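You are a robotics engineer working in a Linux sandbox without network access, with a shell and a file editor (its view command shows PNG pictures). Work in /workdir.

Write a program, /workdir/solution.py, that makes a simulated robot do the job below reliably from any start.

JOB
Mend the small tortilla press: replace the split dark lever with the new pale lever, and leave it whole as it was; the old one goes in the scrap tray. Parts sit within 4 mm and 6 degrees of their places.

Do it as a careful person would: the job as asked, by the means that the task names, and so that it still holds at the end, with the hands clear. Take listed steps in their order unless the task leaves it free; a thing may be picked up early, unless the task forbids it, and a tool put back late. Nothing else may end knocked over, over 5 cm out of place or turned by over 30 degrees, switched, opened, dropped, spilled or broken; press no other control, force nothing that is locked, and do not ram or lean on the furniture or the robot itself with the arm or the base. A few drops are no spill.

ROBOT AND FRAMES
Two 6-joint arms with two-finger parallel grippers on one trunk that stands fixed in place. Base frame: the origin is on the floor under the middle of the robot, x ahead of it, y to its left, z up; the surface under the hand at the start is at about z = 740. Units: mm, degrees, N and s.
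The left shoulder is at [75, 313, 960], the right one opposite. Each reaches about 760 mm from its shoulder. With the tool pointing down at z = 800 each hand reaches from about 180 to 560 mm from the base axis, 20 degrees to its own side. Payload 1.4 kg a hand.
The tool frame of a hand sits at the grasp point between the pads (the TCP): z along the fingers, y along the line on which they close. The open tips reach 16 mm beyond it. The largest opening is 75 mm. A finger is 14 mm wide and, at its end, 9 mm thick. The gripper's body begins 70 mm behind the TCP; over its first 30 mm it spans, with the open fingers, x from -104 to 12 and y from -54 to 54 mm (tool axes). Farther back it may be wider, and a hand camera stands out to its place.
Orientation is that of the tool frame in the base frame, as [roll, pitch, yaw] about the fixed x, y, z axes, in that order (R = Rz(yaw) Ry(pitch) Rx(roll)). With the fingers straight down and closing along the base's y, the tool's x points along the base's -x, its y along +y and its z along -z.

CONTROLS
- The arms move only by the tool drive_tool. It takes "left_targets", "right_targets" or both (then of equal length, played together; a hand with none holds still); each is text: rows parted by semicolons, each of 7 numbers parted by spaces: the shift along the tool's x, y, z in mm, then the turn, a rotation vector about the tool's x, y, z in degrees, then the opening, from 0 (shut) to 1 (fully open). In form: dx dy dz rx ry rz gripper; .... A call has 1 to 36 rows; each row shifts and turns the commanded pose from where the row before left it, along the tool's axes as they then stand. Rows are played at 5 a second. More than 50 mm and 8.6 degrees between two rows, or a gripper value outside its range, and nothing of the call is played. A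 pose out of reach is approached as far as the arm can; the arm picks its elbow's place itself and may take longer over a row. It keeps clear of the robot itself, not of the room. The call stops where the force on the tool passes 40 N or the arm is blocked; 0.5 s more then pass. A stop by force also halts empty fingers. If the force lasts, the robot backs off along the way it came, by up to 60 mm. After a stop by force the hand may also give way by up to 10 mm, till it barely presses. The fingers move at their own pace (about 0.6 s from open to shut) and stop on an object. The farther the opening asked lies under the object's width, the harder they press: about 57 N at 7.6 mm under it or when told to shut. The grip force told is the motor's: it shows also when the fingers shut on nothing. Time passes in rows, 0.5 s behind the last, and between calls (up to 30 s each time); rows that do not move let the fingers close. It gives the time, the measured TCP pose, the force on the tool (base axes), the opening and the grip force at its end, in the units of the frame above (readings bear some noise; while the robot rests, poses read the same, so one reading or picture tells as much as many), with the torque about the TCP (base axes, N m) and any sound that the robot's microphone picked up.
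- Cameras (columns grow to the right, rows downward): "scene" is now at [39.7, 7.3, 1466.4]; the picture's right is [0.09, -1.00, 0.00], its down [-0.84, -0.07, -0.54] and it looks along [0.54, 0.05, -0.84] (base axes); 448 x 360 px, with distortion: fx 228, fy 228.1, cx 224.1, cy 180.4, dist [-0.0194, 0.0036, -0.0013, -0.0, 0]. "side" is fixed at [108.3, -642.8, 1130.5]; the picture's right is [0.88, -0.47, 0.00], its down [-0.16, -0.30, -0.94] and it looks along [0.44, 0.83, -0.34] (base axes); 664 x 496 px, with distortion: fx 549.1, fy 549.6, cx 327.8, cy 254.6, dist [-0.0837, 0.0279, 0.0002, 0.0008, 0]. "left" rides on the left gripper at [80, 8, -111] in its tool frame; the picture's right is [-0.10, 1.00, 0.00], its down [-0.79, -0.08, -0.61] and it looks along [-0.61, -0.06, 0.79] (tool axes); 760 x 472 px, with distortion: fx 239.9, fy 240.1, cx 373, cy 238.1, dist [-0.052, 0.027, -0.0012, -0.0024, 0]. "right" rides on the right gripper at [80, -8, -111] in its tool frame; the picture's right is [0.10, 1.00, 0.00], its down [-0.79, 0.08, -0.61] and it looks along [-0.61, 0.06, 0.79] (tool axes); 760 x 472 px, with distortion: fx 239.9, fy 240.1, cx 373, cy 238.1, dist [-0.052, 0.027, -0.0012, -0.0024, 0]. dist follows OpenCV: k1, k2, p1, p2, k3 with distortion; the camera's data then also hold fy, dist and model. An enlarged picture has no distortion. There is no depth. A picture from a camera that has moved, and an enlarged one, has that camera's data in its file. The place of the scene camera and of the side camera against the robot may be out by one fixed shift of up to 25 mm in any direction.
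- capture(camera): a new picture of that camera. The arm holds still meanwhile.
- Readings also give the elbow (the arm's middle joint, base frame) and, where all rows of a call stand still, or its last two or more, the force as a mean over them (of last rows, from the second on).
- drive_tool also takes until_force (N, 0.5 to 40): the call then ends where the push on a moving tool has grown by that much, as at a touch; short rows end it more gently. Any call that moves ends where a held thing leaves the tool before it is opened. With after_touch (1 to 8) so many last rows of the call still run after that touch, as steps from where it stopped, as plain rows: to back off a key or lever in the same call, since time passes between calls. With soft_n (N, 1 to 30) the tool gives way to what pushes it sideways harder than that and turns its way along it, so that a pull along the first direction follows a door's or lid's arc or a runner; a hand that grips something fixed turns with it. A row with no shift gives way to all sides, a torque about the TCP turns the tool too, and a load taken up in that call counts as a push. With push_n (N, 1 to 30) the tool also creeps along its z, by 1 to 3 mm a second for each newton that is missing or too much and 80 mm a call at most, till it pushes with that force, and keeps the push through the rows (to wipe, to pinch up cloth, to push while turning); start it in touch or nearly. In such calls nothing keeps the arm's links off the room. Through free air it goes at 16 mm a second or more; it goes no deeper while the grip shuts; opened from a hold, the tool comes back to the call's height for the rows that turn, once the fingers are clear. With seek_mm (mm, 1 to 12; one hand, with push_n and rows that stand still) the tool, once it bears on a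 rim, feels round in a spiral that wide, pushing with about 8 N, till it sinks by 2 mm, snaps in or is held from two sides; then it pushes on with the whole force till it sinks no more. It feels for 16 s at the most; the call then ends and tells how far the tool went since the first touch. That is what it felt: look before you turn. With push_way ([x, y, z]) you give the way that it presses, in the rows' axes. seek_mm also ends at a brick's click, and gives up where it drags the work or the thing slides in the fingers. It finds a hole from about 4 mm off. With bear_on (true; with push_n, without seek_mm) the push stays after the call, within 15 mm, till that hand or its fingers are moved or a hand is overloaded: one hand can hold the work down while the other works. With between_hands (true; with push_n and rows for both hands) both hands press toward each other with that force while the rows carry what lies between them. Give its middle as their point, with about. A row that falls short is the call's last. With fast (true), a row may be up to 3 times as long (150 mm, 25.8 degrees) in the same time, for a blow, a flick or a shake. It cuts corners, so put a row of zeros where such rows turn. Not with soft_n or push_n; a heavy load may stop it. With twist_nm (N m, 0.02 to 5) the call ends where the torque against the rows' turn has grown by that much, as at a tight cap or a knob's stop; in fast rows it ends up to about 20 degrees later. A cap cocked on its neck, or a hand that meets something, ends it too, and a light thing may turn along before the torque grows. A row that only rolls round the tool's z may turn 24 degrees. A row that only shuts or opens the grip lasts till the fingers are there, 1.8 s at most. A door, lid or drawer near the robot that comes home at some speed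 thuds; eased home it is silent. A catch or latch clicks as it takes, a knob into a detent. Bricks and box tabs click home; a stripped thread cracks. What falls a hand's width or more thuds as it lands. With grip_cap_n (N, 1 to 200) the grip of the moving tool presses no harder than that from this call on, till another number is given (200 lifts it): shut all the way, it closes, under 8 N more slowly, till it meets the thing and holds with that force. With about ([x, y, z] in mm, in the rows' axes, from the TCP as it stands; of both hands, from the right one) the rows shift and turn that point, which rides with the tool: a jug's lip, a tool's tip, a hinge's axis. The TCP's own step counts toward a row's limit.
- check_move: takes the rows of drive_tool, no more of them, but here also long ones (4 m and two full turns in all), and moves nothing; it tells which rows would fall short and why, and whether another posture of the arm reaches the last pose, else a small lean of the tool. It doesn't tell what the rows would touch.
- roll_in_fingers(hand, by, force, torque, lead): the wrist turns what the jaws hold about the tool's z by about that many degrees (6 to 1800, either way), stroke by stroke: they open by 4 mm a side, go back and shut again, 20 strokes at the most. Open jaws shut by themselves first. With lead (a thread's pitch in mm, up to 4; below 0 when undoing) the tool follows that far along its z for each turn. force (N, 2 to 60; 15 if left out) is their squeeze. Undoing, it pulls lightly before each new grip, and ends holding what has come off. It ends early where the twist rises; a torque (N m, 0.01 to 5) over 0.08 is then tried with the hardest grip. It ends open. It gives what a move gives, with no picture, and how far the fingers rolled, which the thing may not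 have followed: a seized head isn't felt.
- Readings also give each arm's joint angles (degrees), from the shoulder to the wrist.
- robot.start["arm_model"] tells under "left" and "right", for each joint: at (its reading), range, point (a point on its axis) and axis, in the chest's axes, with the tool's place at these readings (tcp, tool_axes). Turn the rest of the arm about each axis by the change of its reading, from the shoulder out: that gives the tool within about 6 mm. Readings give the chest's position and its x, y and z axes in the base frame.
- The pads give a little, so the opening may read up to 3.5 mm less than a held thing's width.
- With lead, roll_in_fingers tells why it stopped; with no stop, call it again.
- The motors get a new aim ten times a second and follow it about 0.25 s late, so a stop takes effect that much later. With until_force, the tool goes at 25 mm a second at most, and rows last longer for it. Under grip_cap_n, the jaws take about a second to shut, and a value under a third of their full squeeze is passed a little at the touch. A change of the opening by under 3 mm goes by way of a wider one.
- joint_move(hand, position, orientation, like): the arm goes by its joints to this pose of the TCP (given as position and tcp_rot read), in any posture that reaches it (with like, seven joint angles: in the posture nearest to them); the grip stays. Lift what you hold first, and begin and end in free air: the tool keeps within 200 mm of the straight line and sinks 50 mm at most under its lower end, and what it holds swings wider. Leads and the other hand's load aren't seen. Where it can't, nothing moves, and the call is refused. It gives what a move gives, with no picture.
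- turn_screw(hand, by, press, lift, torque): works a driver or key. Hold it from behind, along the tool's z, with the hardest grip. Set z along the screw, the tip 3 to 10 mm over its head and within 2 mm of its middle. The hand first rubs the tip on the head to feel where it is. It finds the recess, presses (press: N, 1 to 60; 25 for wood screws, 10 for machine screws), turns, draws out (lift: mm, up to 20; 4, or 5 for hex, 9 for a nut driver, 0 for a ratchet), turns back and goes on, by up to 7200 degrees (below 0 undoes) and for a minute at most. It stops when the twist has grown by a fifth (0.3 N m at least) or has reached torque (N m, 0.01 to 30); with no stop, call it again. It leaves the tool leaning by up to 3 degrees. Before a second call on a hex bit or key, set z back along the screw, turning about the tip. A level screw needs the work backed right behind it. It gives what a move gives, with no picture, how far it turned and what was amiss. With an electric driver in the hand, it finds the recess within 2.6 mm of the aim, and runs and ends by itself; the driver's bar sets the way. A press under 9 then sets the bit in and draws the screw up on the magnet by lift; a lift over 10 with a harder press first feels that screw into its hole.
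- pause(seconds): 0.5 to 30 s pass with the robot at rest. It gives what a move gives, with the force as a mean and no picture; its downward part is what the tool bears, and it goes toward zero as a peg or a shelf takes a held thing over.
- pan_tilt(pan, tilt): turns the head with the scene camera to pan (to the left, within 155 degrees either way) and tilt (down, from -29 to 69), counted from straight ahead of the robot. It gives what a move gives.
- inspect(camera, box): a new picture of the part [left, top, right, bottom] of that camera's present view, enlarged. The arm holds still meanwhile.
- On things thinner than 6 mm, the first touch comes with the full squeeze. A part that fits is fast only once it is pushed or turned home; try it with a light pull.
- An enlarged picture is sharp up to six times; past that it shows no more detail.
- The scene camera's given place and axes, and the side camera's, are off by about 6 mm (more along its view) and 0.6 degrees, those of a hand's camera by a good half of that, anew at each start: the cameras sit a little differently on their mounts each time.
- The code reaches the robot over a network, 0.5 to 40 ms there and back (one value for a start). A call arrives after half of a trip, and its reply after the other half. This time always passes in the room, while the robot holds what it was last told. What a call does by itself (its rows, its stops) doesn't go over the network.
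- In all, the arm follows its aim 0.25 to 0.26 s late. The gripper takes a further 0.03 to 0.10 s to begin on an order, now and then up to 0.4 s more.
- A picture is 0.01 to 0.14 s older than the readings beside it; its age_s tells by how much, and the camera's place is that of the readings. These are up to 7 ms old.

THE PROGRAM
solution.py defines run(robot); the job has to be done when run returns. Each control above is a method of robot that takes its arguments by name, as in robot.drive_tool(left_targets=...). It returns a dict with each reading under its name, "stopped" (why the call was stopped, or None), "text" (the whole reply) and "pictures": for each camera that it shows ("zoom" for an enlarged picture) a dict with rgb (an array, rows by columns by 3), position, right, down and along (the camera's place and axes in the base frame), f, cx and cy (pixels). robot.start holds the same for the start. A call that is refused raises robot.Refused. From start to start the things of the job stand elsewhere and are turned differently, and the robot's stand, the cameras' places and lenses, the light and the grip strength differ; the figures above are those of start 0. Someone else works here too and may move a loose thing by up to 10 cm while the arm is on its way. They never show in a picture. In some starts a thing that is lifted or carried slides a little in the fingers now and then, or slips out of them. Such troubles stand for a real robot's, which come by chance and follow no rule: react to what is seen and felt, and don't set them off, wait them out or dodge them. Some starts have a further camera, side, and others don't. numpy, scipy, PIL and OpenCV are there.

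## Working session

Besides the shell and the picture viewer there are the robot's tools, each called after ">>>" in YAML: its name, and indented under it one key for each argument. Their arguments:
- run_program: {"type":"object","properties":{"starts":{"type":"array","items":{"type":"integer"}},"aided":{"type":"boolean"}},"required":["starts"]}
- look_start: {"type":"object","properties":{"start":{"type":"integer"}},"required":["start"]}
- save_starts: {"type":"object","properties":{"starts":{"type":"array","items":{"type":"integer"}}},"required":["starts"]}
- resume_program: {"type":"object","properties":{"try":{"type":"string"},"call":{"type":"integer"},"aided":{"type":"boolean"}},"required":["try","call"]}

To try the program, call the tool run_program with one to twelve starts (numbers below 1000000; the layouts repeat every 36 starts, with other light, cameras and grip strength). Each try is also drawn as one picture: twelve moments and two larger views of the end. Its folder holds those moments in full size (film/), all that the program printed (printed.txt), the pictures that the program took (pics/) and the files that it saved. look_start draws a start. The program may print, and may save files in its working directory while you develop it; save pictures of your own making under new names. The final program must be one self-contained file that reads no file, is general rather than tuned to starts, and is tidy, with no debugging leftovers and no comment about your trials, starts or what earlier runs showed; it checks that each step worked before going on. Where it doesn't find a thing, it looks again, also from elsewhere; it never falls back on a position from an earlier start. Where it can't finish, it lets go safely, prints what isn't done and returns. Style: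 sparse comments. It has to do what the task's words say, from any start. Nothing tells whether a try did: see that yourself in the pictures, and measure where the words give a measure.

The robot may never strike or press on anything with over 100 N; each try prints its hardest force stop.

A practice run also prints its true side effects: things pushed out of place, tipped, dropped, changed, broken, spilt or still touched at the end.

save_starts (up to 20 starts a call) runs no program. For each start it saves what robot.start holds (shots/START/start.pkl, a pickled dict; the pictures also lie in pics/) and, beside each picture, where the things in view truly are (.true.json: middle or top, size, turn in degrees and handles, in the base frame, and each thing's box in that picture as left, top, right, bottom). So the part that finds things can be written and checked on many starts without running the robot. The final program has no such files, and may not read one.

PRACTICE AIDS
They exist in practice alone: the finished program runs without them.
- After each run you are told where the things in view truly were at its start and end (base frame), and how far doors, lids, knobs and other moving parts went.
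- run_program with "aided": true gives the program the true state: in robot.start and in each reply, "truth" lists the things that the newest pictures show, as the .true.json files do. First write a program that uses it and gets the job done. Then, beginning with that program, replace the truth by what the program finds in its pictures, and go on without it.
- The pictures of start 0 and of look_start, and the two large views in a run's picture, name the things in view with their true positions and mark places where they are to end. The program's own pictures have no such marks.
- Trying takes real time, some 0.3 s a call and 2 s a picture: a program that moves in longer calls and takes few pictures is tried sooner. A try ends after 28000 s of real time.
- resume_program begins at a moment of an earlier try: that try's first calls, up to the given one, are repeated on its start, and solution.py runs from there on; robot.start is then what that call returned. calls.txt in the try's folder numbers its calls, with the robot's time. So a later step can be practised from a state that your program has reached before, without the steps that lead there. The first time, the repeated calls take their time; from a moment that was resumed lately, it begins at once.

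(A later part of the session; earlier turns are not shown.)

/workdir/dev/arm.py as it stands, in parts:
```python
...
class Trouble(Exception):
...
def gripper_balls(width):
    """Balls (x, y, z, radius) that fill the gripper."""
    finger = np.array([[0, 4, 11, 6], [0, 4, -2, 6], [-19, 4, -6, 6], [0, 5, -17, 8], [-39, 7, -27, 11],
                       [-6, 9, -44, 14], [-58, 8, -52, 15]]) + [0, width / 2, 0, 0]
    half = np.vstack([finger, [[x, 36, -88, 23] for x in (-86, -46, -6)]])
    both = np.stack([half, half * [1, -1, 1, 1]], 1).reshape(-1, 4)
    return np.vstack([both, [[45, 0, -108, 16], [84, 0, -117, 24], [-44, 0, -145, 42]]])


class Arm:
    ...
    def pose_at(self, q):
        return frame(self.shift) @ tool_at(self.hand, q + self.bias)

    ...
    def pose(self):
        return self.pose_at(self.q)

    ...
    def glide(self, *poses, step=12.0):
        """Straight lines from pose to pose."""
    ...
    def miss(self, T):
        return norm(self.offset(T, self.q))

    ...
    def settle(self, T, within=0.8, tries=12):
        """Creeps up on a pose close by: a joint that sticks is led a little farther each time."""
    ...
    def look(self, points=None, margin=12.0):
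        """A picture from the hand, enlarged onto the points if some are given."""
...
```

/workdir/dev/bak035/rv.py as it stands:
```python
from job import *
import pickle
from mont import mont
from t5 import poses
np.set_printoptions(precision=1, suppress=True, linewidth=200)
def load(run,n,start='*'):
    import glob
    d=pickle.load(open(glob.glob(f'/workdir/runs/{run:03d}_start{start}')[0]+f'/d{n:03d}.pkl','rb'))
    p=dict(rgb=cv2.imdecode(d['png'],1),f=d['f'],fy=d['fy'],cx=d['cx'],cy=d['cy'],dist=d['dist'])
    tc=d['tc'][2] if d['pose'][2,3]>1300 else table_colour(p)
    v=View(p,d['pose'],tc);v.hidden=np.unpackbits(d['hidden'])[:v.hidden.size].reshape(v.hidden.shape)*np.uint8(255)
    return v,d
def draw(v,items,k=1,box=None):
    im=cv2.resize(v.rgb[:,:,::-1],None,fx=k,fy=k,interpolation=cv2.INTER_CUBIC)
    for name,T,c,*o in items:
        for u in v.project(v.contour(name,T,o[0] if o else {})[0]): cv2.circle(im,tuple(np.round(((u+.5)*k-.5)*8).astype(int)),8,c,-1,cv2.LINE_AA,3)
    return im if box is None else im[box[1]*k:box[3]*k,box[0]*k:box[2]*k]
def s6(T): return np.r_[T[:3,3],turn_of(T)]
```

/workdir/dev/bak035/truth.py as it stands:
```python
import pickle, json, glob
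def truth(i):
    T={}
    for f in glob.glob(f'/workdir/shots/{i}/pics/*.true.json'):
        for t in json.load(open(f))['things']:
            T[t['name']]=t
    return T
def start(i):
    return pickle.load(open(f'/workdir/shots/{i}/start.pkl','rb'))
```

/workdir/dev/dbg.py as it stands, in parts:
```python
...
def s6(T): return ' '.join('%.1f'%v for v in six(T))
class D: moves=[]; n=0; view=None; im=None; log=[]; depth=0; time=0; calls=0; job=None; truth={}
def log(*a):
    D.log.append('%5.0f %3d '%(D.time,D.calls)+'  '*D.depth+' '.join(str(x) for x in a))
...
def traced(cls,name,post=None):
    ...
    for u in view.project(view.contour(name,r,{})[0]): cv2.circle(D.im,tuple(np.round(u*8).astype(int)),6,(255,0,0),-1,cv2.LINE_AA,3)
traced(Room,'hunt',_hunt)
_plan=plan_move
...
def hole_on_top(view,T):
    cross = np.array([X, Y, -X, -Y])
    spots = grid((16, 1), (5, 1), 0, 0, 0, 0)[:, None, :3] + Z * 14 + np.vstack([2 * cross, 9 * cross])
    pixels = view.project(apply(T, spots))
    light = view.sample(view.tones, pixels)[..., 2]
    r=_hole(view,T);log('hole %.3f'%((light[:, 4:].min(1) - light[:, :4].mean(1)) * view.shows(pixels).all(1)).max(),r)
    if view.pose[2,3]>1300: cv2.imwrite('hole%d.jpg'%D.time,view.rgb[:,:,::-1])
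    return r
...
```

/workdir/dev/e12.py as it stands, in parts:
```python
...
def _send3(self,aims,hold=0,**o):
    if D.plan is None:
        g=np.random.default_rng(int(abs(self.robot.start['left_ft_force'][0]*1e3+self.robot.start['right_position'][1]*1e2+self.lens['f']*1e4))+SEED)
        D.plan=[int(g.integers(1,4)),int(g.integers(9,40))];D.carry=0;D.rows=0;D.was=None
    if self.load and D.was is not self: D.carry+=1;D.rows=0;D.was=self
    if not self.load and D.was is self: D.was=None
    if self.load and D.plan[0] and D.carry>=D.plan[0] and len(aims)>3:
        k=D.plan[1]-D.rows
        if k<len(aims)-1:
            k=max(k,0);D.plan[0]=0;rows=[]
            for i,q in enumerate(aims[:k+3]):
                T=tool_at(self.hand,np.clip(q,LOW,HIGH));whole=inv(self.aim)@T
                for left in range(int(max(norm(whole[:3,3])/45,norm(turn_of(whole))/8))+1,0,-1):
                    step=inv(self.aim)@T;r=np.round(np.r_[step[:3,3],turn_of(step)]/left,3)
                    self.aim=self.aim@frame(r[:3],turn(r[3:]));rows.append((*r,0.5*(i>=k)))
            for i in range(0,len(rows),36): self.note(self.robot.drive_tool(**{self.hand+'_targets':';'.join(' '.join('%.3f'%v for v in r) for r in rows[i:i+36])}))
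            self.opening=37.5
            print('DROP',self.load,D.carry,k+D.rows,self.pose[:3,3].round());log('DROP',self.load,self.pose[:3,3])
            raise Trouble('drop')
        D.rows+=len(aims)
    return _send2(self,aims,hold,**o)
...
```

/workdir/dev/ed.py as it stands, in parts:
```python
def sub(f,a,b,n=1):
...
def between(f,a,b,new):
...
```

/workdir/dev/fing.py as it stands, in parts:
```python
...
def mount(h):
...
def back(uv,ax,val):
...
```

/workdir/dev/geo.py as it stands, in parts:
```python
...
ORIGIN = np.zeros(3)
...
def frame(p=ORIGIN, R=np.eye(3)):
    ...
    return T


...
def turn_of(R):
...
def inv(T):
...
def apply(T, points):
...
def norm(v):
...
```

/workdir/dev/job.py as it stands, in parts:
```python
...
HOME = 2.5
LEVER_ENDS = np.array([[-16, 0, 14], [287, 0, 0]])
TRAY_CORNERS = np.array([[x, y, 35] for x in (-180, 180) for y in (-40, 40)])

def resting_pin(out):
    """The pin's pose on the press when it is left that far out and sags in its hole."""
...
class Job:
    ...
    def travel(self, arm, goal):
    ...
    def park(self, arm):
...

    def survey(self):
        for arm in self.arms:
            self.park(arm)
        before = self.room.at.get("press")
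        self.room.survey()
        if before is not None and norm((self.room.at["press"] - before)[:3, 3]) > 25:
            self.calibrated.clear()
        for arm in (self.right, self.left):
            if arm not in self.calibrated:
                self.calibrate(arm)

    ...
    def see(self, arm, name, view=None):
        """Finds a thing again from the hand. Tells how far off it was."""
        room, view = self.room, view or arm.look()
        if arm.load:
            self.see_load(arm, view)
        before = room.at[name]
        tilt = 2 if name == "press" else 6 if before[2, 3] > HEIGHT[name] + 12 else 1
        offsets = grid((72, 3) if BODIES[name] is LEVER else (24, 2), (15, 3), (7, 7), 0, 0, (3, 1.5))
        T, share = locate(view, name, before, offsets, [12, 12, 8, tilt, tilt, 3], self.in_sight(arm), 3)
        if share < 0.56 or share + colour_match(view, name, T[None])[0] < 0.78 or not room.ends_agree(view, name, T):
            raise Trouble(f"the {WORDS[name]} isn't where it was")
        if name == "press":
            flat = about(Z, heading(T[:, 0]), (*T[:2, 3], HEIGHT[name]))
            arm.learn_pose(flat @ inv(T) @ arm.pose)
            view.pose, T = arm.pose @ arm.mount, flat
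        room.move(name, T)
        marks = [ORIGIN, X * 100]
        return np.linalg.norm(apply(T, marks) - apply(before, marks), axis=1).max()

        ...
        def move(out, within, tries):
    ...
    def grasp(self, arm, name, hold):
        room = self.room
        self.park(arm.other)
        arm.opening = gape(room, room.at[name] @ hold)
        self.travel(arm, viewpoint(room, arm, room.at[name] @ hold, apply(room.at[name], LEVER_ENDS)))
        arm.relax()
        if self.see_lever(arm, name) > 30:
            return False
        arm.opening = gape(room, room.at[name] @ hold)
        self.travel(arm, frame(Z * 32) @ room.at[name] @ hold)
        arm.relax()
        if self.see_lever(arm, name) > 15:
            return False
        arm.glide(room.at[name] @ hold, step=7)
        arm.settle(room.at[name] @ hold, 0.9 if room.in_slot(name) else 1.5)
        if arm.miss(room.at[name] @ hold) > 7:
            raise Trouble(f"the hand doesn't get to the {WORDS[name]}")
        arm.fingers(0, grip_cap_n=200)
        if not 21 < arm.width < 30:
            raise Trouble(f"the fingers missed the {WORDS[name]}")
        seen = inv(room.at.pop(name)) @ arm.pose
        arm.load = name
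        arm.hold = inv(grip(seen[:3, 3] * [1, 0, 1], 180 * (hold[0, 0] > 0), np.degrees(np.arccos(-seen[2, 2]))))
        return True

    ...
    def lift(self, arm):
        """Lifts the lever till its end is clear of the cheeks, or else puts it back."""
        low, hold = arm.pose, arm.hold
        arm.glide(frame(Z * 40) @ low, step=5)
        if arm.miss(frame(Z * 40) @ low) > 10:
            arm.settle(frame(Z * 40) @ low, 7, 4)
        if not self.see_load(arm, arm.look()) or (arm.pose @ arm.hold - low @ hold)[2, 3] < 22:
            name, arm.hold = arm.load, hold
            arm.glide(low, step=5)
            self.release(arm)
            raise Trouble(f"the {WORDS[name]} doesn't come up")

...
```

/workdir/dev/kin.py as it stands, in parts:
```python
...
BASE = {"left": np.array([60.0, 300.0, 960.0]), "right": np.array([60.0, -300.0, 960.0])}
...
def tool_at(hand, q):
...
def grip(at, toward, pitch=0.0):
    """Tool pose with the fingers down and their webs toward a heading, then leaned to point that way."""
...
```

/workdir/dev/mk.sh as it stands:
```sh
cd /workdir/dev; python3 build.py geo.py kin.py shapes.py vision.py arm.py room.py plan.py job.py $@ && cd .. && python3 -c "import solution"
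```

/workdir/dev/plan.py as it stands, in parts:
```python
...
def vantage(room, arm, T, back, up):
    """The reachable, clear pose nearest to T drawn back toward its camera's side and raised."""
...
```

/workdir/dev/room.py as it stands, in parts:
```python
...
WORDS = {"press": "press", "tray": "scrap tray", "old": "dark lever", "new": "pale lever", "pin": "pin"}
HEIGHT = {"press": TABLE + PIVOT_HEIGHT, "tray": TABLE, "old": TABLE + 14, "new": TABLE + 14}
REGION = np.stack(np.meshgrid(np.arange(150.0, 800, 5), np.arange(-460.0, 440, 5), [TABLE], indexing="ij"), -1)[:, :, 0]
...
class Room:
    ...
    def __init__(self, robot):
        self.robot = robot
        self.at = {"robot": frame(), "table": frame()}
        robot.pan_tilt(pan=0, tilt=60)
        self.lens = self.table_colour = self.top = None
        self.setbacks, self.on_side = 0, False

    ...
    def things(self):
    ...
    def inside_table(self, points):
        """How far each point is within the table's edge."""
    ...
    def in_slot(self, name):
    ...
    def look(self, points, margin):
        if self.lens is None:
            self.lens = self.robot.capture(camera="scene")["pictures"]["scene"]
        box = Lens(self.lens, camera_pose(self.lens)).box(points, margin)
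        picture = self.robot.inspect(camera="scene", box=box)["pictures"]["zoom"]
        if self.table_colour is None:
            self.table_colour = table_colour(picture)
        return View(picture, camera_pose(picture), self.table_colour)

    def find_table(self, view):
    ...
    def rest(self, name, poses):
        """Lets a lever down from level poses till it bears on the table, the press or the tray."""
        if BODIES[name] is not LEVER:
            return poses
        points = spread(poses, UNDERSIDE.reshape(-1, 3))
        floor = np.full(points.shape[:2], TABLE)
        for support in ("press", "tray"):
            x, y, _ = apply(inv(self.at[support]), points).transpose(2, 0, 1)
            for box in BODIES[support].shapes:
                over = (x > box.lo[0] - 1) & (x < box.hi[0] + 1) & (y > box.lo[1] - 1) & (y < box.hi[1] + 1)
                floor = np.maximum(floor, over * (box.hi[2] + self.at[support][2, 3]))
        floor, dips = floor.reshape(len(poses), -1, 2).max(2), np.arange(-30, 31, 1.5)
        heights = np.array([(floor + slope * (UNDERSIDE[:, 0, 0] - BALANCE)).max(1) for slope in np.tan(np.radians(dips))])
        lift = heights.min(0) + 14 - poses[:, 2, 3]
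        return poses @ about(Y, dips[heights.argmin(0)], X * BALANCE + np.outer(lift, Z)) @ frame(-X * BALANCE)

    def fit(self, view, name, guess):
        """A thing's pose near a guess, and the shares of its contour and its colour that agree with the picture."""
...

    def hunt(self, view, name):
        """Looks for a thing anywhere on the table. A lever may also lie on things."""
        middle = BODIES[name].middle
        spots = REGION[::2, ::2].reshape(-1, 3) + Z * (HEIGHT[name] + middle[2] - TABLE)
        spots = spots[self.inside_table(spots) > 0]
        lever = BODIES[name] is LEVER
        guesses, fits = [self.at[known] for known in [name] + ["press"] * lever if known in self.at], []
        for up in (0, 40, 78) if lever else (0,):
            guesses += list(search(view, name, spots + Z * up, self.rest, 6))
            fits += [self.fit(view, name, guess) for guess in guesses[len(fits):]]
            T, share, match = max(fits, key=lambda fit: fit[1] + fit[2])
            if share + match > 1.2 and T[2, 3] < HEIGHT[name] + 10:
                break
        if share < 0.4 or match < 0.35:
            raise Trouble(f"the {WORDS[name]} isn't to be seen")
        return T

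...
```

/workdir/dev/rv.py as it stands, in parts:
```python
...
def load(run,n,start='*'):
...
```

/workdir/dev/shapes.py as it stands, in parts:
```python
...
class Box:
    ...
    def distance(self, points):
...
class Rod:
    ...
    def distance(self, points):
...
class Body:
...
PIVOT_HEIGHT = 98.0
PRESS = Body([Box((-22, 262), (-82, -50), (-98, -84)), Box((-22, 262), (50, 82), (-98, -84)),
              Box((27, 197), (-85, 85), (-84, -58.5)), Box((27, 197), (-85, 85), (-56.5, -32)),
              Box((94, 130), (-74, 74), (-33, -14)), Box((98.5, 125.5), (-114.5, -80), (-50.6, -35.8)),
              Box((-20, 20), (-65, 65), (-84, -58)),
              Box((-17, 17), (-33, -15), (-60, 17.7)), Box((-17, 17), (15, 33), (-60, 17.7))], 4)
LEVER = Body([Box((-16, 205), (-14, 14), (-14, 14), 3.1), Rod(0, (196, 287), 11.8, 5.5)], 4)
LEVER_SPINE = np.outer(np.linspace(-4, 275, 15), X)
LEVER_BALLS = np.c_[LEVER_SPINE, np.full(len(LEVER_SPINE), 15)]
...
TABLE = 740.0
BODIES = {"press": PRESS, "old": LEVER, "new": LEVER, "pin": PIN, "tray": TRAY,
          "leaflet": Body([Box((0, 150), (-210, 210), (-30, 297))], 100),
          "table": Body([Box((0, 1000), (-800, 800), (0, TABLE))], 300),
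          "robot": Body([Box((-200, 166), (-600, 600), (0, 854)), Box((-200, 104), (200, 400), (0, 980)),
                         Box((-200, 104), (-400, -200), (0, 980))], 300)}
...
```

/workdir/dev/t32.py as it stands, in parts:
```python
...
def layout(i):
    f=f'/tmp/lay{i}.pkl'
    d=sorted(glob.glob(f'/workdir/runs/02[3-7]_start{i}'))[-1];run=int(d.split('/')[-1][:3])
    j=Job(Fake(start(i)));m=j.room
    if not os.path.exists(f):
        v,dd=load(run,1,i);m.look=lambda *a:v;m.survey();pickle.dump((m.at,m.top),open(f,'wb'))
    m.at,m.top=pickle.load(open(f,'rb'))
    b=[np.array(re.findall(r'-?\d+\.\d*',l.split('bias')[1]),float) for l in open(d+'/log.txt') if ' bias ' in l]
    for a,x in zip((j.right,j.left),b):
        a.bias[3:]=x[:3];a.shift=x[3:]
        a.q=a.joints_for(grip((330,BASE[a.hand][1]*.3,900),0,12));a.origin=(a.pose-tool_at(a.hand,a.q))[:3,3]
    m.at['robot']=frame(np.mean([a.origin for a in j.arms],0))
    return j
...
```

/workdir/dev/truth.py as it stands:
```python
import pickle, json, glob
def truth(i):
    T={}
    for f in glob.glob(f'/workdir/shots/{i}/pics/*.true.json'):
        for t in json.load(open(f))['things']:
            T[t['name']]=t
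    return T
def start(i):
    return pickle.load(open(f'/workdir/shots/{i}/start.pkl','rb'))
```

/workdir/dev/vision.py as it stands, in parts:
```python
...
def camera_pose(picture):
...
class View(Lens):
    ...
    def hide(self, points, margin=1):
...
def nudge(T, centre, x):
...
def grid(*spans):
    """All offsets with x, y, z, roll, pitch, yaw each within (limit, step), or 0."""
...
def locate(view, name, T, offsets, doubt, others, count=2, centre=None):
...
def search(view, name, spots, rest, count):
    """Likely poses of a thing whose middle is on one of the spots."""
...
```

View /tmp/m.png

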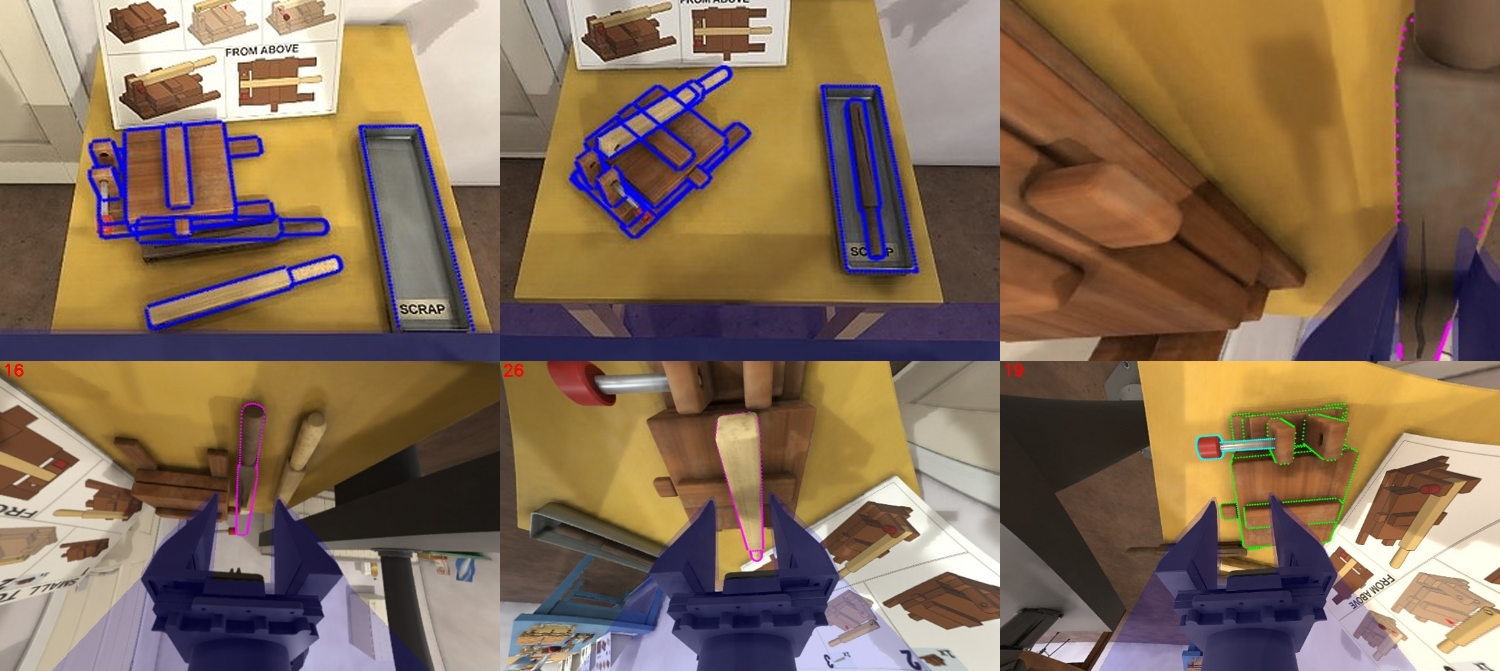

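```bash
cd /workdir/dev; ls ../runs/037_start90/film; python3 - <<'E'
from t32 import *
M=pickle.load(open('../runs/037_start90/moves.pkl','rb'))
j=layout(18);a=j.left;a.bias[3:]=[.5,1.2,2.6];a.shift=np.array([12,3.3,1.9])
for n,t in ((19,201),(23,263),(27,320)):
    v,d=load(37,n,90);at=d['at'];m=[m for m in M if m['t']>t-1 and m['goal'] is not None][0]
    for q in (m['goal'],m['q1']):
        T=a.pose_at(q);B=gripper_balls(54)
        for name in ('press','pin'):
            g=BODIES[name].distance(apply(inv(at[name])@T,B[:,:3]))-B[:,3]
            print(n,name,round(g.min(),1),B[g.argmin()],apply(inv(at['press'])@T,B[g.argmin(),:3]),end='; ')
        print()
E
python3 - <<'E'
import glob,cv2,numpy as np
f=sorted(glob.glob('/workdir/runs/037_start90/film/*'));print([x.split('/')[-1] for x in f])
E
```

```text
00_0s.png
01_25s.png
02_66s.png
03_89s.png
04_124s.png
05_192s.png
06_242s.png
07_347s.png
08_437s.png
09_547s.png
10_756s.png
11_814s.png
19 press 11.1 [-86.  36. -88.  23.] [-39.9 -31.8  43. ]; 19 pin 24.8 [-58.  35. -52.  15.] [-44.3 -27.4  -2.2]; 
19 press 11.9 [-58.  35. -52.  15.] [-43.5 -27.4  22.4]; 19 pin 29.5 [-58.  35. -52.  15.] [-43.5 -27.4  22.4]; 
23 press 1.7 [-46.  36. -88.  23.] [-40.  -40.7  22.3]; 23 pin 3.8 [-58.  35. -52.  15.] [-23.2 -63.6  -2.9]; 
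23 press 10.8 [-46.  36. -88.  23.] [-47.8 -39.4  30. ]; 23 pin 13.3 [-58.  35. -52.  15.] [-31.3 -62.7   5. ]; 
27 press 7.3 [-46.  36. -88.  23.] [-46.8 -33.8  22.7]; 27 pin 10.8 [-58.  35. -52.  15.] [-30.3 -57.1  -2.3]; 
27 press 9.2 [-46.  36. -88.  23.] [-48.8 -33.4  22.7]; 27 pin 12.7 [-58.  35. -52.  15.] [-32.1 -56.7  -2.2]; 
['00_0s.png', '01_25s.png', '02_66s.png', '03_89s.png', '04_124s.png', '05_192s.png', '06_242s.png', '07_347s.png', '08_437s.png', '09_547s.png', '10_756s.png', '11_814s.png']
```

```bash
cd /workdir/dev; python3 - <<'E'
from t32 import *
M=pickle.load(open('../runs/037_start90/moves.pkl','rb'))
j=layout(18);a=j.left;a.bias[3:]=[.5,1.2,2.6];a.shift=np.array([12,3.3,1.9])
l=[x for x in open('../runs/037_start90/log.txt') if 'mount' in x];print(l)
for n,t in ((19,201),(23,263),(27,320)):
    v,d=load(37,n,90);at=d['at'];m=[m for m in M if m['t']>t-1 and m['goal'] is not None][0]
    P,q=locate(v,'press',at['press'],grid((24,2),(15,3),(7,7),0,0,(3,1.5)),[12,12,8,2,2,3],{'old':at['old']},3)
    print('press fit',s6(inv(at['press'])@P),round(q,2))
    mv=[x for x in M if x['t']<t-1 and x['hand']=='left'][-1]
    a.mount[:3,3]=np.array(re.findall(r'-?\d+\.\d*',l[1].split('mount')[1]),float)
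    tool0=v.pose@inv(a.mount)
    for k,mm in enumerate([x for x in M if t-1<x['t']<t+10 and x['hand']=='left'][:7:3]):
        T=tool0@inv(a.pose_at(mv['q1']))@a.pose_at(mm['q1']);B=gripper_balls(54)
        for name,at_ in (('press',P),('pin',P@resting_pin(56.5))):
            g=BODIES[name].distance(apply(inv(at_)@T,B[:,:3]))-B[:,3]
            print(n,name,round(g.min(),1),B[g.argmin()],end='; ')
        print('cheek corners in tool',apply(inv(T)@P,[[-17,-33,17.7],[-17,-15,17.7]]).round().tolist(),'knob',apply(inv(T)@P@resting_pin(56.5),[-12,-45,0]).round())
E
```

```text
['   26  11     mount [  82.8   -6.8 -114.6]\n', '   42  16     mount [  81.9    6.9 -108.9]\n']
press fit [ 0.7 -4.3 -1.6  0.2 -0.3 -0.1] 0.61
19 press 11.7 [-58.  35. -52.  15.]; 19 pin 28.8 [-58.  35. -52.  15.]; cheek corners in tool [[-76.0, 49.0, -35.0], [-64.0, 60.0, -43.0]] knob [-110.   11.   17.]
19 press 7.6 [-58.  35. -52.  15.]; 19 pin 24.3 [-58.  35. -52.  15.]; cheek corners in tool [[-75.0, 47.0, -38.0], [-63.0, 57.0, -46.0]] knob [-106.    9.   16.]
19 press 7.7 [-58.  35. -52.  15.]; 19 pin 24.2 [-58.  35. -52.  15.]; cheek corners in tool [[-75.0, 46.0, -38.0], [-63.0, 57.0, -46.0]] knob [-106.    8.   16.]
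press fit [12.1 -8.4 -1.1  0.2  0.4 -2.8] 0.41
23 press 17.4 [-58.  35. -52.  15.]; 23 pin 21.2 [-58.  35. -52.  15.]; cheek corners in tool [[-64.0, 67.0, -66.0], [-52.0, 79.0, -73.0]] knob [-97.  27. -15.]
23 press 14.1 [-58.  35. -52.  15.]; 23 pin 15.7 [-58.  35. -52.  15.]; cheek corners in tool [[-61.0, 64.0, -68.0], [-50.0, 75.0, -75.0]] knob [-93.  23. -17.]
23 press 14.2 [-58.  35. -52.  15.]; 23 pin 15.7 [-58.  35. -52.  15.]; cheek corners in tool [[-61.0, 64.0, -68.0], [-50.0, 76.0, -76.0]] knob [-93.  23. -17.]
press fit [ 2.  -4.5 -0.8  0.5 -0.3  0.5] 0.48
27 press 10.3 [-58.  35. -52.  15.]; 27 pin 14.9 [-58.  35. -52.  15.]; cheek corners in tool [[-65.0, 60.0, -72.0], [-53.0, 71.0, -80.0]] knob [-101.   23.  -20.]
27 press 9.7 [-46.  36. -88.  23.]; 27 pin 13.8 [-58.  35. -52.  15.]; cheek corners in tool [[-63.0, 60.0, -74.0], [-50.0, 71.0, -81.0]] knob [-99.  24. -21.]
```

View /workdir/runs/037_start90/film/05_192s.png

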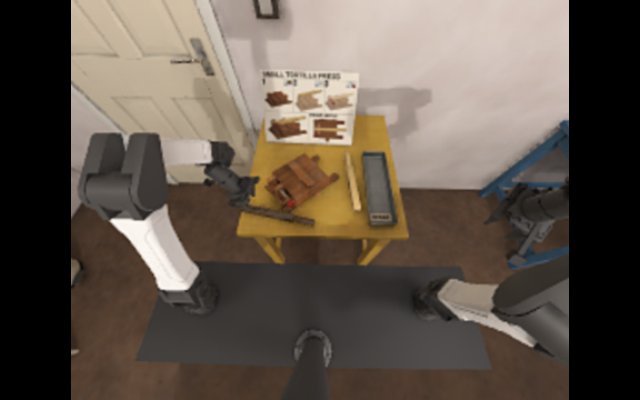

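```bash
cd /workdir/dev; python3 - <<'E'
from ed import *
sub('shapes.py','''PRESS = Body([''','''LID_HANDLE = Box((98.5, 125.5), (-114.5, -80), (-50.6, -35.8))
PRESS = Body([''')
sub('shapes.py','''              Box((94, 130), (-74, 74), (-33, -14)), Box((98.5, 125.5), (-114.5, -80), (-50.6, -35.8)),
              Box((-20, 20), (-65, 65), (-84, -58)),
''','''              Box((94, 130), (-74, 74), (-33, -14)), LID_HANDLE, Box((-20, 20), (-65, 65), (-84, -58)),
''')
sub('shapes.py','''LEVER_SPINE =''','''LEVER_ENDS = np.array([[-16, 0, 14], [287, 0, 0]])
LEVER_SPINE =''')
sub('job.py','''LEVER_ENDS = np.array([[-16, 0, 14], [287, 0, 0]])
''','')
sub('room.py','''            for box in BODIES[support].shapes:
''','''            for box in (box for box in BODIES[support].shapes if box is not LID_HANDLE):
''')
sub('arm.py','[-58, 8, -52, 15]','[-61, 9, -51, 18]')
between('room.py','    def hunt(self',None,'''    def hunt(self, view, name, guesses=()):
        """Looks for a thing anywhere on the table. A lever may also lie on things."""
        middle = BODIES[name].middle
        spots = REGION[::2, ::2].reshape(-1, 3) + Z * (HEIGHT[name] + middle[2] - TABLE)
        spots = spots[self.inside_table(spots) > 0]
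        lever = BODIES[name] is LEVER
        guesses, fits = [*guesses, *(self.at[known] for known in [name] + ["press"] * lever if known in self.at)], []
        for up in (0, 40, 78) if lever else (0,):
            guesses += list(search(view, name, spots + Z * up, self.rest, 6))
            fits += [self.fit(view, name, guess) for guess in guesses[len(fits):]]
            T, share, match = max(fits, key=lambda fit: fit[1] + fit[2] - 0.1 * self.times_refuted(name, fit[0]))
            if share + match > 1.2 and T[2, 3] < HEIGHT[name] + 10:
                break
        if share < 0.4 or match < 0.35:
            raise Trouble(f"the {WORDS[name]} isn't to be seen")
        return T

    def times_refuted(self, name, T):
        return sum(norm(apply(T, LEVER_ENDS) - apply(wrong, LEVER_ENDS)) < 25 for thing, wrong in self.refuted if thing == name)

    def find(self, view, name, glance):
        """Hunts in the head's view, and for a lever once more close up. Failing that, in a glance from elsewhere."""
        try:
            T = self.hunt(view, name)
            if BODIES[name] is LEVER:
                T = self.hunt(self.look(apply(T, LEVER_ENDS), 70), name, nudge(T, LEVER.middle, grid(0, 0, 0, 0, 0, (180, 180))[1:]))
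            return T
        except Trouble:
            return self.hunt(glance(), name)

    def survey(self, glance):
        view = self.look(REGION[[0, 0, -1, -1], [0, -1, 0, -1]] + X * 10, 0)
        self.move("press", self.find(view, "press", glance))
        if "pin" not in self.at:
            self.at["pin"] = self.at["old"] = self.at["press"]
        for name in ("tray", "old", "new"):
            if not self.in_slot(name):
                self.at[name] = self.find(view, name, glance)
        if not self.in_slot("new"):
            self.on_side = hole_on_top(self.look(apply(self.at["new"], [ORIGIN]), 60), self.at["new"])
''')
sub('room.py','''        return View(picture, camera_pose(picture), self.table_colour)
''','''        view = View(picture, camera_pose(picture), self.table_colour)
        if self.top is None:
            self.find_table(view)
        view.hide([[x, y, TABLE] for x in (0, self.top[:, 0].min()) for y in (-700, 700)])
        return view
''')
sub('room.py','self.setbacks, self.on_side = 0, False','self.setbacks, self.refuted, self.on_side = 0, [], False')
sub('job.py','''        self.room.survey()
''','''        self.room.survey(self.glance)
''')
sub('job.py','''    def survey(self):''','''    def glance(self):
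        """A view from a hand held high over the table, from another place after each setback."""
        tries = self.room.setbacks
        arm = self.arms[tries % 2]
        spot = BASE[arm.hand] * [0, 0.2, 1] + [300 + tries % 3 * 90, 0, 50]
        self.travel(arm, vantage(self.room, arm, grip(spot, 0, 20), 0, 20))
        view = arm.look()
        self.park(arm)
        return view

    def survey(self):''')
sub('job.py','''            raise Trouble(f"the {WORDS[name]} isn't where it was")''','''            room.refuted.append((name, before))
            raise Trouble(f"the {WORDS[name]} isn't where it was")''')
sub('job.py','''        arm.settle(room.at[name] @ hold, 0.9 if room.in_slot(name) else 1.5)
''','''        if arm.miss(room.at[name] @ hold) < 13:
            arm.settle(room.at[name] @ hold, 0.9 if room.in_slot(name) else 1.5)
''')
sub('job.py','''        """Lifts the lever till its end is clear of the cheeks, or else puts it back."""
''','''        """Lifts the lever till its end is clear of the cheeks, or else puts it back."""
        press = self.room.at["press"]
        if LID_HANDLE.distance(apply(inv(press) @ arm.pose @ arm.hold, LEVER_SPINE) + Z * 40).min() < 18:
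            arm.glide(frame(Z * 3 - 38 * press[:3, 1]) @ arm.pose, step=4)
''')
sub('e12.py','g.integers(9,40)','g.integers(7,30)')
sub('e12.py','g.integers(1,4)','g.choice([1,1,2,3])')
s=open('dbg.py').read()
s=s.replace("traced(Room,'hunt',_hunt)","traced(Room,'hunt',_hunt);traced(Job,'glance')")
open('dbg.py','w').write(s)
s=open('t32.py').read().replace("m.look=lambda *a:v;m.survey()","m.find_table(v);m.look=lambda *a:v;m.survey(None)");open('t32.py','w').write(s)
E
python3 - <<'E'
import pickle,glob,numpy as np
from kin import *
v=[]
for d in glob.glob('../runs/036_*'):
    M=pickle.load(open(d+'/moves.pkl','rb'))
    for m in M:
        if m['goal'] is not None and m['load'] is None and 3<len(m['aims'])<8 and m['w']>36:
            a,b=tool_at(m['hand'],m['goal']),tool_at(m['hand'],m['q1'])
            if a[2,3]<tool_at(m['hand'],m['q0'])[2,3]-15: D=inv(a)@b;v.append(norm(np.r_[D[:3,3],1.2*turn_of(D)]))
print(np.sort(v).round(1))
E
python3 t32.py | cut -c1-110
```

```text
[0.8 0.8 0.9 0.9 0.9 0.9 1.  1.  1.  1.  1.  1.  1.1 1.1 1.2 1.2 1.2 1.3
 1.3 1.3 1.3 1.3 1.3 1.4 1.4 1.5 1.5 1.6 1.7 1.7 1.7 1.8 1.9 1.9 1.9 1.9
 1.9 2.  2.  2.1 2.1 2.1 2.1 2.1 2.1 2.1 2.2 2.2 2.3 2.3 2.3 2.4 2.4 2.5
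 2.5 2.5 2.6 2.6 2.7 2.7 2.7 2.7 2.8 2.8 2.8 3.  3.1 3.2 3.3 3.3 3.4 3.4
 3.5 3.6 3.6 3.7 3.7 3.7 3.8 3.9 4.  4.  4.1 4.2 4.2 4.2 4.2 4.2 4.5 4.6
 4.7 5.  5.1 5.2 5.3 5.3 6.1 7.2]
0 x519 c2.1 |o r160/180/35 |n r120/180/17 r |n l62/0/17
1 x463 c1.8 |o l120/0/24 r |o r120/180/24 |n l62/0/30
2 x389 c1.8 |o r120/180/24 |n r120/0/10 r |n l62/0/17
3 x492 c1.8 |o l120/0/24 r |o r120/180/24 |n l62/0/17
4 x468 c1.8 |o r160/180/30 |n l62/0/0
5 x470 c1.8 |o l160/0/30 r e42 |o r120/180/24 |n r120/0/17 r |n l62/0/30
6 x494 c1.8 |o l120/0/24 r |o r120/180/24 |n l62/0/24
7 x420 c1.8 |o r120/180/24 |n r120/0/17 r |n l62/180/10
8 x414 c1.8 |o l62/0/40 |n r120/180/24 r |n l62/0/24
9 x463 c1.8 |o l120/0/24 r |o r120/180/24 |n r120/0/17 r |n l62/0/24
10 x492 c1.8 |o l120/0/24 r |o r120/180/24 |n l62/0/24
11 x399 c1.8 |o l120/0/24 r |o r120/180/24 |n r120/0/17 r |n l62/0/24
12 x357 c1.8 |o r120/180/24 |n r62/180/24
13 x477 c1.8 |o l120/0/30 r |o r120/180/17 |n r120/180/17 r |n l62/0/24
14 x402 c1.8 |o r120/180/24 |n l62/0/30 e40
15 x554 c2.6 |o l120/180/24 r |o r120/0/24 |n l62/0/10 e43
16 x403 c1.8 |o l62/0/30 e44 |n r120/180/30 r |n l62/180/17
17 x447 c1.8 |o l62/180/0 r |o r62/0/24 |n l62/0/24
18 x442 c1.8 |o l120/0/24 r |o r120/180/30 |n r120/0/17 r |n l62/0/24
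19 x415 c1.8 |o r120/180/30 |n l62/0/0
20 x468 c2.6 |o r160/180/30 |n l120/0/17 r |n l62/180/17
21 x402 c1.8 |o l120/0/24 r |o r120/180/24 |n l62/0/30
22 x621 cinf pull c2.8 |o r160/180/24 |n r120/0/24 r |n l62/180/30 e45
23 x522 c1.8 |o l62/0/30 |n l62/0/24
24 x592 cinf pull c2.4 |o l120/0/17 r |o r120/180/24 |n r120/180/17 r |n l62/180/24
25 x449 c1.8 |o l62/0/40 e40 |n l62/0/24
26 x496 c2.6 |o r120/180/24 |n r120/0/17 r |n l62/180/17
27 x513 c1.8 |o l120/0/24 r |o r120/180/24 |n l62/0/24
28 x440 c1.8 |o l120/0/24 r |o r120/180/24 |n r120/0/17 r |n l62/0/24
29 x399 c1.8 |o l62/0/35 e41 |n l62/0/24
31 x467 c1.8 |o l120/0/24 r |o r120/180/24 |n l62/0/24
32 x526 c1.9 |o r160/180/35 e42 |n l62/0/24
33 x353 c1.8 |o l120/0/17 r |o r120/180/24 |n l62/0/24
34 x418 c1.8 |o r120/180/24 |n r120/0/17 r |n l62/0/24
35 x347 c1.8 |o r120/180/24 |n l62/0/0
```

```bash
cd /workdir/dev && ls && cat mk.sh && wc -l geo.py kin.py shapes.py vision.py arm.py room.py plan.py job.py && cat e12.py && cat dbg.py
```

```text
arm.py
arm0.py
ba.py
bak027
bak035
build.py
dbg.py
e1.py
e10.py
e11.py
e12.py
e2.py
e3.py
e4.py
e5.py
e6.py
e7.py
e8.py
e9.py
ed.py
fing.py
fing2.py
geo.py
job.py
kin.py
kin0.py
kin1.py
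lg.py
mk.sh
model0.py
mont.py
plan.py
room.py
rv.py
shapes.py
sides.py
sm.py
t1.py
t10.py
t11.py
t12.py
t13.py
t14.py
t15.py
t16.py
t17.py
t18.py
t19.py
t2.py
t20.py
t21.py
t22.py
t23.py
t24.py
t25.py
t26.py
t27.py
t28.py
t29.py
t3.py
t30.py
t31.py
t32.py
t33.py
t34.py
t35.py
t36.py
t4.py
t5.py
t6.py
t7.py
t8.py
t9.py
truth.py
vis0.py
vision.py
vw.py
cd /workdir/dev; python3 build.py geo.py kin.py shapes.py vision.py arm.py room.py plan.py job.py $@ && cd .. && python3 -c "import solution"
   57 geo.py
   43 kin.py
  124 shapes.py
  281 vision.py
  207 arm.py
  169 room.py
  205 plan.py
  536 job.py
 1622 total
from dbg import *
_send2=Arm.send
D.plan=None
def _send3(self,aims,hold=0,**o):
    if D.plan is None:
        g=np.random.default_rng(int(abs(self.robot.start['left_ft_force'][0]*1e3+self.robot.start['right_position'][1]*1e2+self.lens['f']*1e4))+SEED)
        D.plan=[int(g.choice([1,1,2,3])),int(g.integers(7,30))];D.carry=0;D.rows=0;D.was=None
    if self.load and D.was is not self: D.carry+=1;D.rows=0;D.was=self
    if not self.load and D.was is self: D.was=None
    if self.load and D.plan[0] and D.carry>=D.plan[0] and len(aims)>3:
        k=D.plan[1]-D.rows
        if k<len(aims)-1:
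            k=max(k,0);D.plan[0]=0;rows=[]
            for i,q in enumerate(aims[:k+3]):
                T=tool_at(self.hand,np.clip(q,LOW,HIGH));whole=inv(self.aim)@T
                for left in range(int(max(norm(whole[:3,3])/45,norm(turn_of(whole))/8))+1,0,-1):
                    step=inv(self.aim)@T;r=np.round(np.r_[step[:3,3],turn_of(step)]/left,3)
                    self.aim=self.aim@frame(r[:3],turn(r[3:]));rows.append((*r,0.5*(i>=k)))
            for i in range(0,len(rows),36): self.note(self.robot.drive_tool(**{self.hand+'_targets':';'.join(' '.join('%.3f'%v for v in r) for r in rows[i:i+36])}))
            self.opening=37.5
            print('DROP',self.load,D.carry,k+D.rows,self.pose[:3,3].round());log('DROP',self.load,self.pose[:3,3])
            raise Trouble('drop')
        D.rows+=len(aims)
    return _send2(self,aims,hold,**o)
Arm.send=_send3
SEED=0
from job import *
import pickle, sys
np.set_printoptions(precision=1, suppress=True, linewidth=200)
COL={'table':(0,200,230),'new':(200,255,255),'old':(40,40,40),'press':(30,70,140),'tray':(150,150,150),'pin':(0,0,255),'leaflet':(255,200,200)}
def six(T): return np.r_[T[:3,3],turn_of(T)]
def flat(x,y,z,a): return about(Z,a,(x,y,z))
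def s6(T): return ' '.join('%.1f'%v for v in six(T))
class D: moves=[]; n=0; view=None; im=None; log=[]; depth=0; time=0; calls=0; job=None; truth={}
def log(*a):
    D.log.append('%5.0f %3d '%(D.time,D.calls)+'  '*D.depth+' '.join(str(x) for x in a))
def flush():
    if D.view is not None: cv2.imwrite('d%03d.jpg'%D.n,D.im,[1,88])
    pickle.dump(D.moves,open('moves.pkl','wb'))
    open('log.txt','w').write('\n'.join(D.log)+'\n')
_locate=locate
def locate(view,name,T,offsets,doubt,others,count=2,centre=None):
    R,q=_locate(view,name,T,offsets,doubt,others,count,centre)
    if view is not D.view:
        flush();D.view=view;D.n+=1;D.im=view.rgb[:,:,::-1].copy()
        D.im[view.hidden>0]=D.im[view.hidden>0]*0.8+np.array([40,0,0])
        cv2.putText(D.im,str(D.n),(4,22),0,0.8,(0,0,255),2)
        pickle.dump(dict(png=cv2.imencode('.png',view.rgb)[1],f=view.focus[0],fy=view.focus[1],cx=view.centre[0],cy=view.centre[1],dist=view.dist,pose=view.pose,hidden=np.packbits(view.hidden>0),name=name,T=T,truth=dict(D.truth),others=dict(others),at=dict(D.job.room.at),tc=[a.table_colour for a in D.job.arms]+[D.job.room.table_colour]),open('d%03d.pkl'%D.n,'wb'))
    m=colour_match(view,name,R[None])[0]
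    if count>1 or q+m>1.3 and view.pose[2,3]<1300:
        p=view.contour(name,R,others)[0]
        for u in view.project(p): cv2.circle(D.im,tuple(np.round(u*8).astype(int)),7,{'press':(0,255,0),'pin':(255,255,0),'tray':(0,255,255)}.get(name,(255,0,255)),-1,cv2.LINE_AA,3)
        log('#%d'%D.n,name,'q%.2f c%.2f'%(q,m),'d',s6(inv(T)@R))
    return R,q
def traced(cls,name,post=None):
    f=getattr(cls,name)
    def g(self,*a,**k):
        if not post: log(name,*[x.hand if isinstance(x,Arm) else x for x in a if isinstance(x,(Arm,str,list))])
        D.depth+=1
        try: r=f(self,*a,**k)
        except Exception as e:
            if not getattr(e,'told',0): log('!!',name,repr(e));print('t%d'%D.time,name,end=' ');e.told=1
            raise
        finally: D.depth-=1
        if post: post(self,r,*a)
        return r
    setattr(cls,name,g)
for n in 'pull_closer survey calibrate check_pivot drag grasp_knob slide_pin let_go draw_pin drive_pin grasp lift lay hand_over set_down scrap seat align move_lever release recover'.split():
    if hasattr(Job,n): traced(Job,n)
def true_fork():
    t=D.truth
    if 'small tortilla press' not in t: return ''
    P=flat(*t['small tortilla press']['centre'][:2],838,t['small tortilla press']['yaw'])@frame((-120,0,0));o='TRUE'
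    if 'red-knobbed pivot pin' in t: o+=' pin %s'%(apply(inv(P),t['red-knobbed pivot pin']['centre'])+[0,8.5,0])[1:]
    if 'new pale lever' in t and t['new pale lever']['centre'][2]>800: o+=' new %.1f'%(apply(inv(P),t['new pale lever']['centre'])[0]-135.5)
    return o
def _fork(j,r,arm,*a):
    m=j.room;log('fork out %.1f'%j.pin_out(),*[n+' %.1f'%m.on_press(n)[0,3] for n in ('old','new') if m.in_slot(n)],true_fork())
traced(Job,'see_pin',_fork)
traced(Job,'see_load',lambda j,r,arm,v:log('hold',inv(arm.hold)[:3,3],'pitch %.1f'%np.degrees(np.arccos(-arm.hold[2,2])),'w',arm.width,'on press',s6(inv(j.room.at['press'])@arm.pose@arm.hold)))
traced(Job,'bring',lambda j,r,*a:log('bring'))
traced(Arm,'settle',lambda a,r,T,*x:log('settle %.1f'%a.miss(T),(inv(T)@a.pose)[:3,3],'F',D.reply[a.hand+'_ft_force']))
traced(Arm,'fingers',lambda a,r,o:log('fingers',o,a.width,D.reply[a.hand+'_gripper_force']))
traced(Arm,'learn_mount',lambda a,r:log('mount',a.mount[:3,3]))
traced(Arm,'learn_pose',lambda a,r,T:log('bias',a.bias[3:],a.shift) if a not in D.job.calibrated else 0)
def _hunt(m,r,view,name,*a):
    log('hunt',name,apply(r,BODIES[name].middle),'%.1f'%heading(r[:,0]),[(t['centre'],t['yaw']) for k,t in D.truth.items() if k=={'press':'small tortilla press','old':'split dark lever','new':'new pale lever','tray':'scrap tray'}[name]])
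    for u in view.project(view.contour(name,r,{})[0]): cv2.circle(D.im,tuple(np.round(u*8).astype(int)),6,(255,0,0),-1,cv2.LINE_AA,3)
traced(Room,'hunt',_hunt);traced(Job,'glance')
_plan=plan_move
def plan_move(room,arms,name):
    r=_plan(room,arms,name);g=r[1]
    log('plan',r[0].hand,'x',g[0,3],'tw',180*(g[0,0]>0),'p',round(np.degrees(np.arccos(-g[2,2]))),'from',room.at[name][:3,3],round(heading(room.at[name][:,0])),'to',r[2][:3,3],round(heading(r[2][:,0])),r[3])
    return r
_send=Arm.send
def send(self,aims,hold=0,**o):
    q0=self.q.copy();a0=joints(self.hand,self.aim)
    try: _send(self,aims,hold,**o)
    finally: D.moves.append(dict(hand=self.hand,q0=q0,a0=a0,aims=np.array(aims),hold=hold,q1=self.q.copy(),goal=getattr(self,'goal',None),load=self.load,t=D.time,w=self.width,drag=self.drag.copy()));self.goal=None
Arm.send=send
_follow=Arm.follow
def follow(self,path,*a,**o): self.goal=np.array(path[-1]);_follow(self,path,*a,**o)
Arm.follow=follow
class Spy:
    def __init__(s,robot): s.r=robot
    def __getattr__(s,k):
        v=getattr(s.r,k)
        if not callable(v) or k=='Refused': return v
        def g(**a):
            r=v(**a);D.calls+=1;D.time=r.get('time',D.time)
            if 'left_position' in r: D.reply=r
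            for t in r.get('truth',()): D.truth[t['name']]=t
            if r.get('stopped'): log('STOPPED',r['stopped'],r['text'][:300].replace('\n',' / '))
            for key in r:
                if 'sound' in key or 'heard' in key or 'micro' in key: log('SOUND',key,r[key])
            return r
        return g
_init=Job.__init__
def _i(self,robot):
    for h in ('left','right'):
        if h not in robot.start['pictures']: robot.start['pictures'][h]=robot.capture(camera=h)['pictures'][h]
    D.job=self;_init(self,robot)
    if robot.start['time']>5:
        for a in self.arms: a.anchor(robot.start)
_hole=hole_on_top
def hole_on_top(view,T):
    cross = np.array([X, Y, -X, -Y])
    spots = grid((16, 1), (5, 1), 0, 0, 0, 0)[:, None, :3] + Z * 14 + np.vstack([2 * cross, 9 * cross])
    pixels = view.project(apply(T, spots))
    light = view.sample(view.tones, pixels)[..., 2]
    r=_hole(view,T);log('hole %.3f'%((light[:, 4:].min(1) - light[:, :4].mean(1)) * view.shows(pixels).all(1)).max(),r)
    if view.pose[2,3]>1300: cv2.imwrite('hole%d.jpg'%D.time,view.rgb[:,:,::-1])
    return r
Job.__init__=_i
_run=run
def run(robot):
    try: _run(Spy(robot))
    except Exception as e:
        import traceback;t=traceback.extract_tb(e.__traceback__);print('FAILED',repr(e),[f.name+':%d'%f.lineno for f in t if f.name not in('g','run')][-4:])
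    finally: flush()
```

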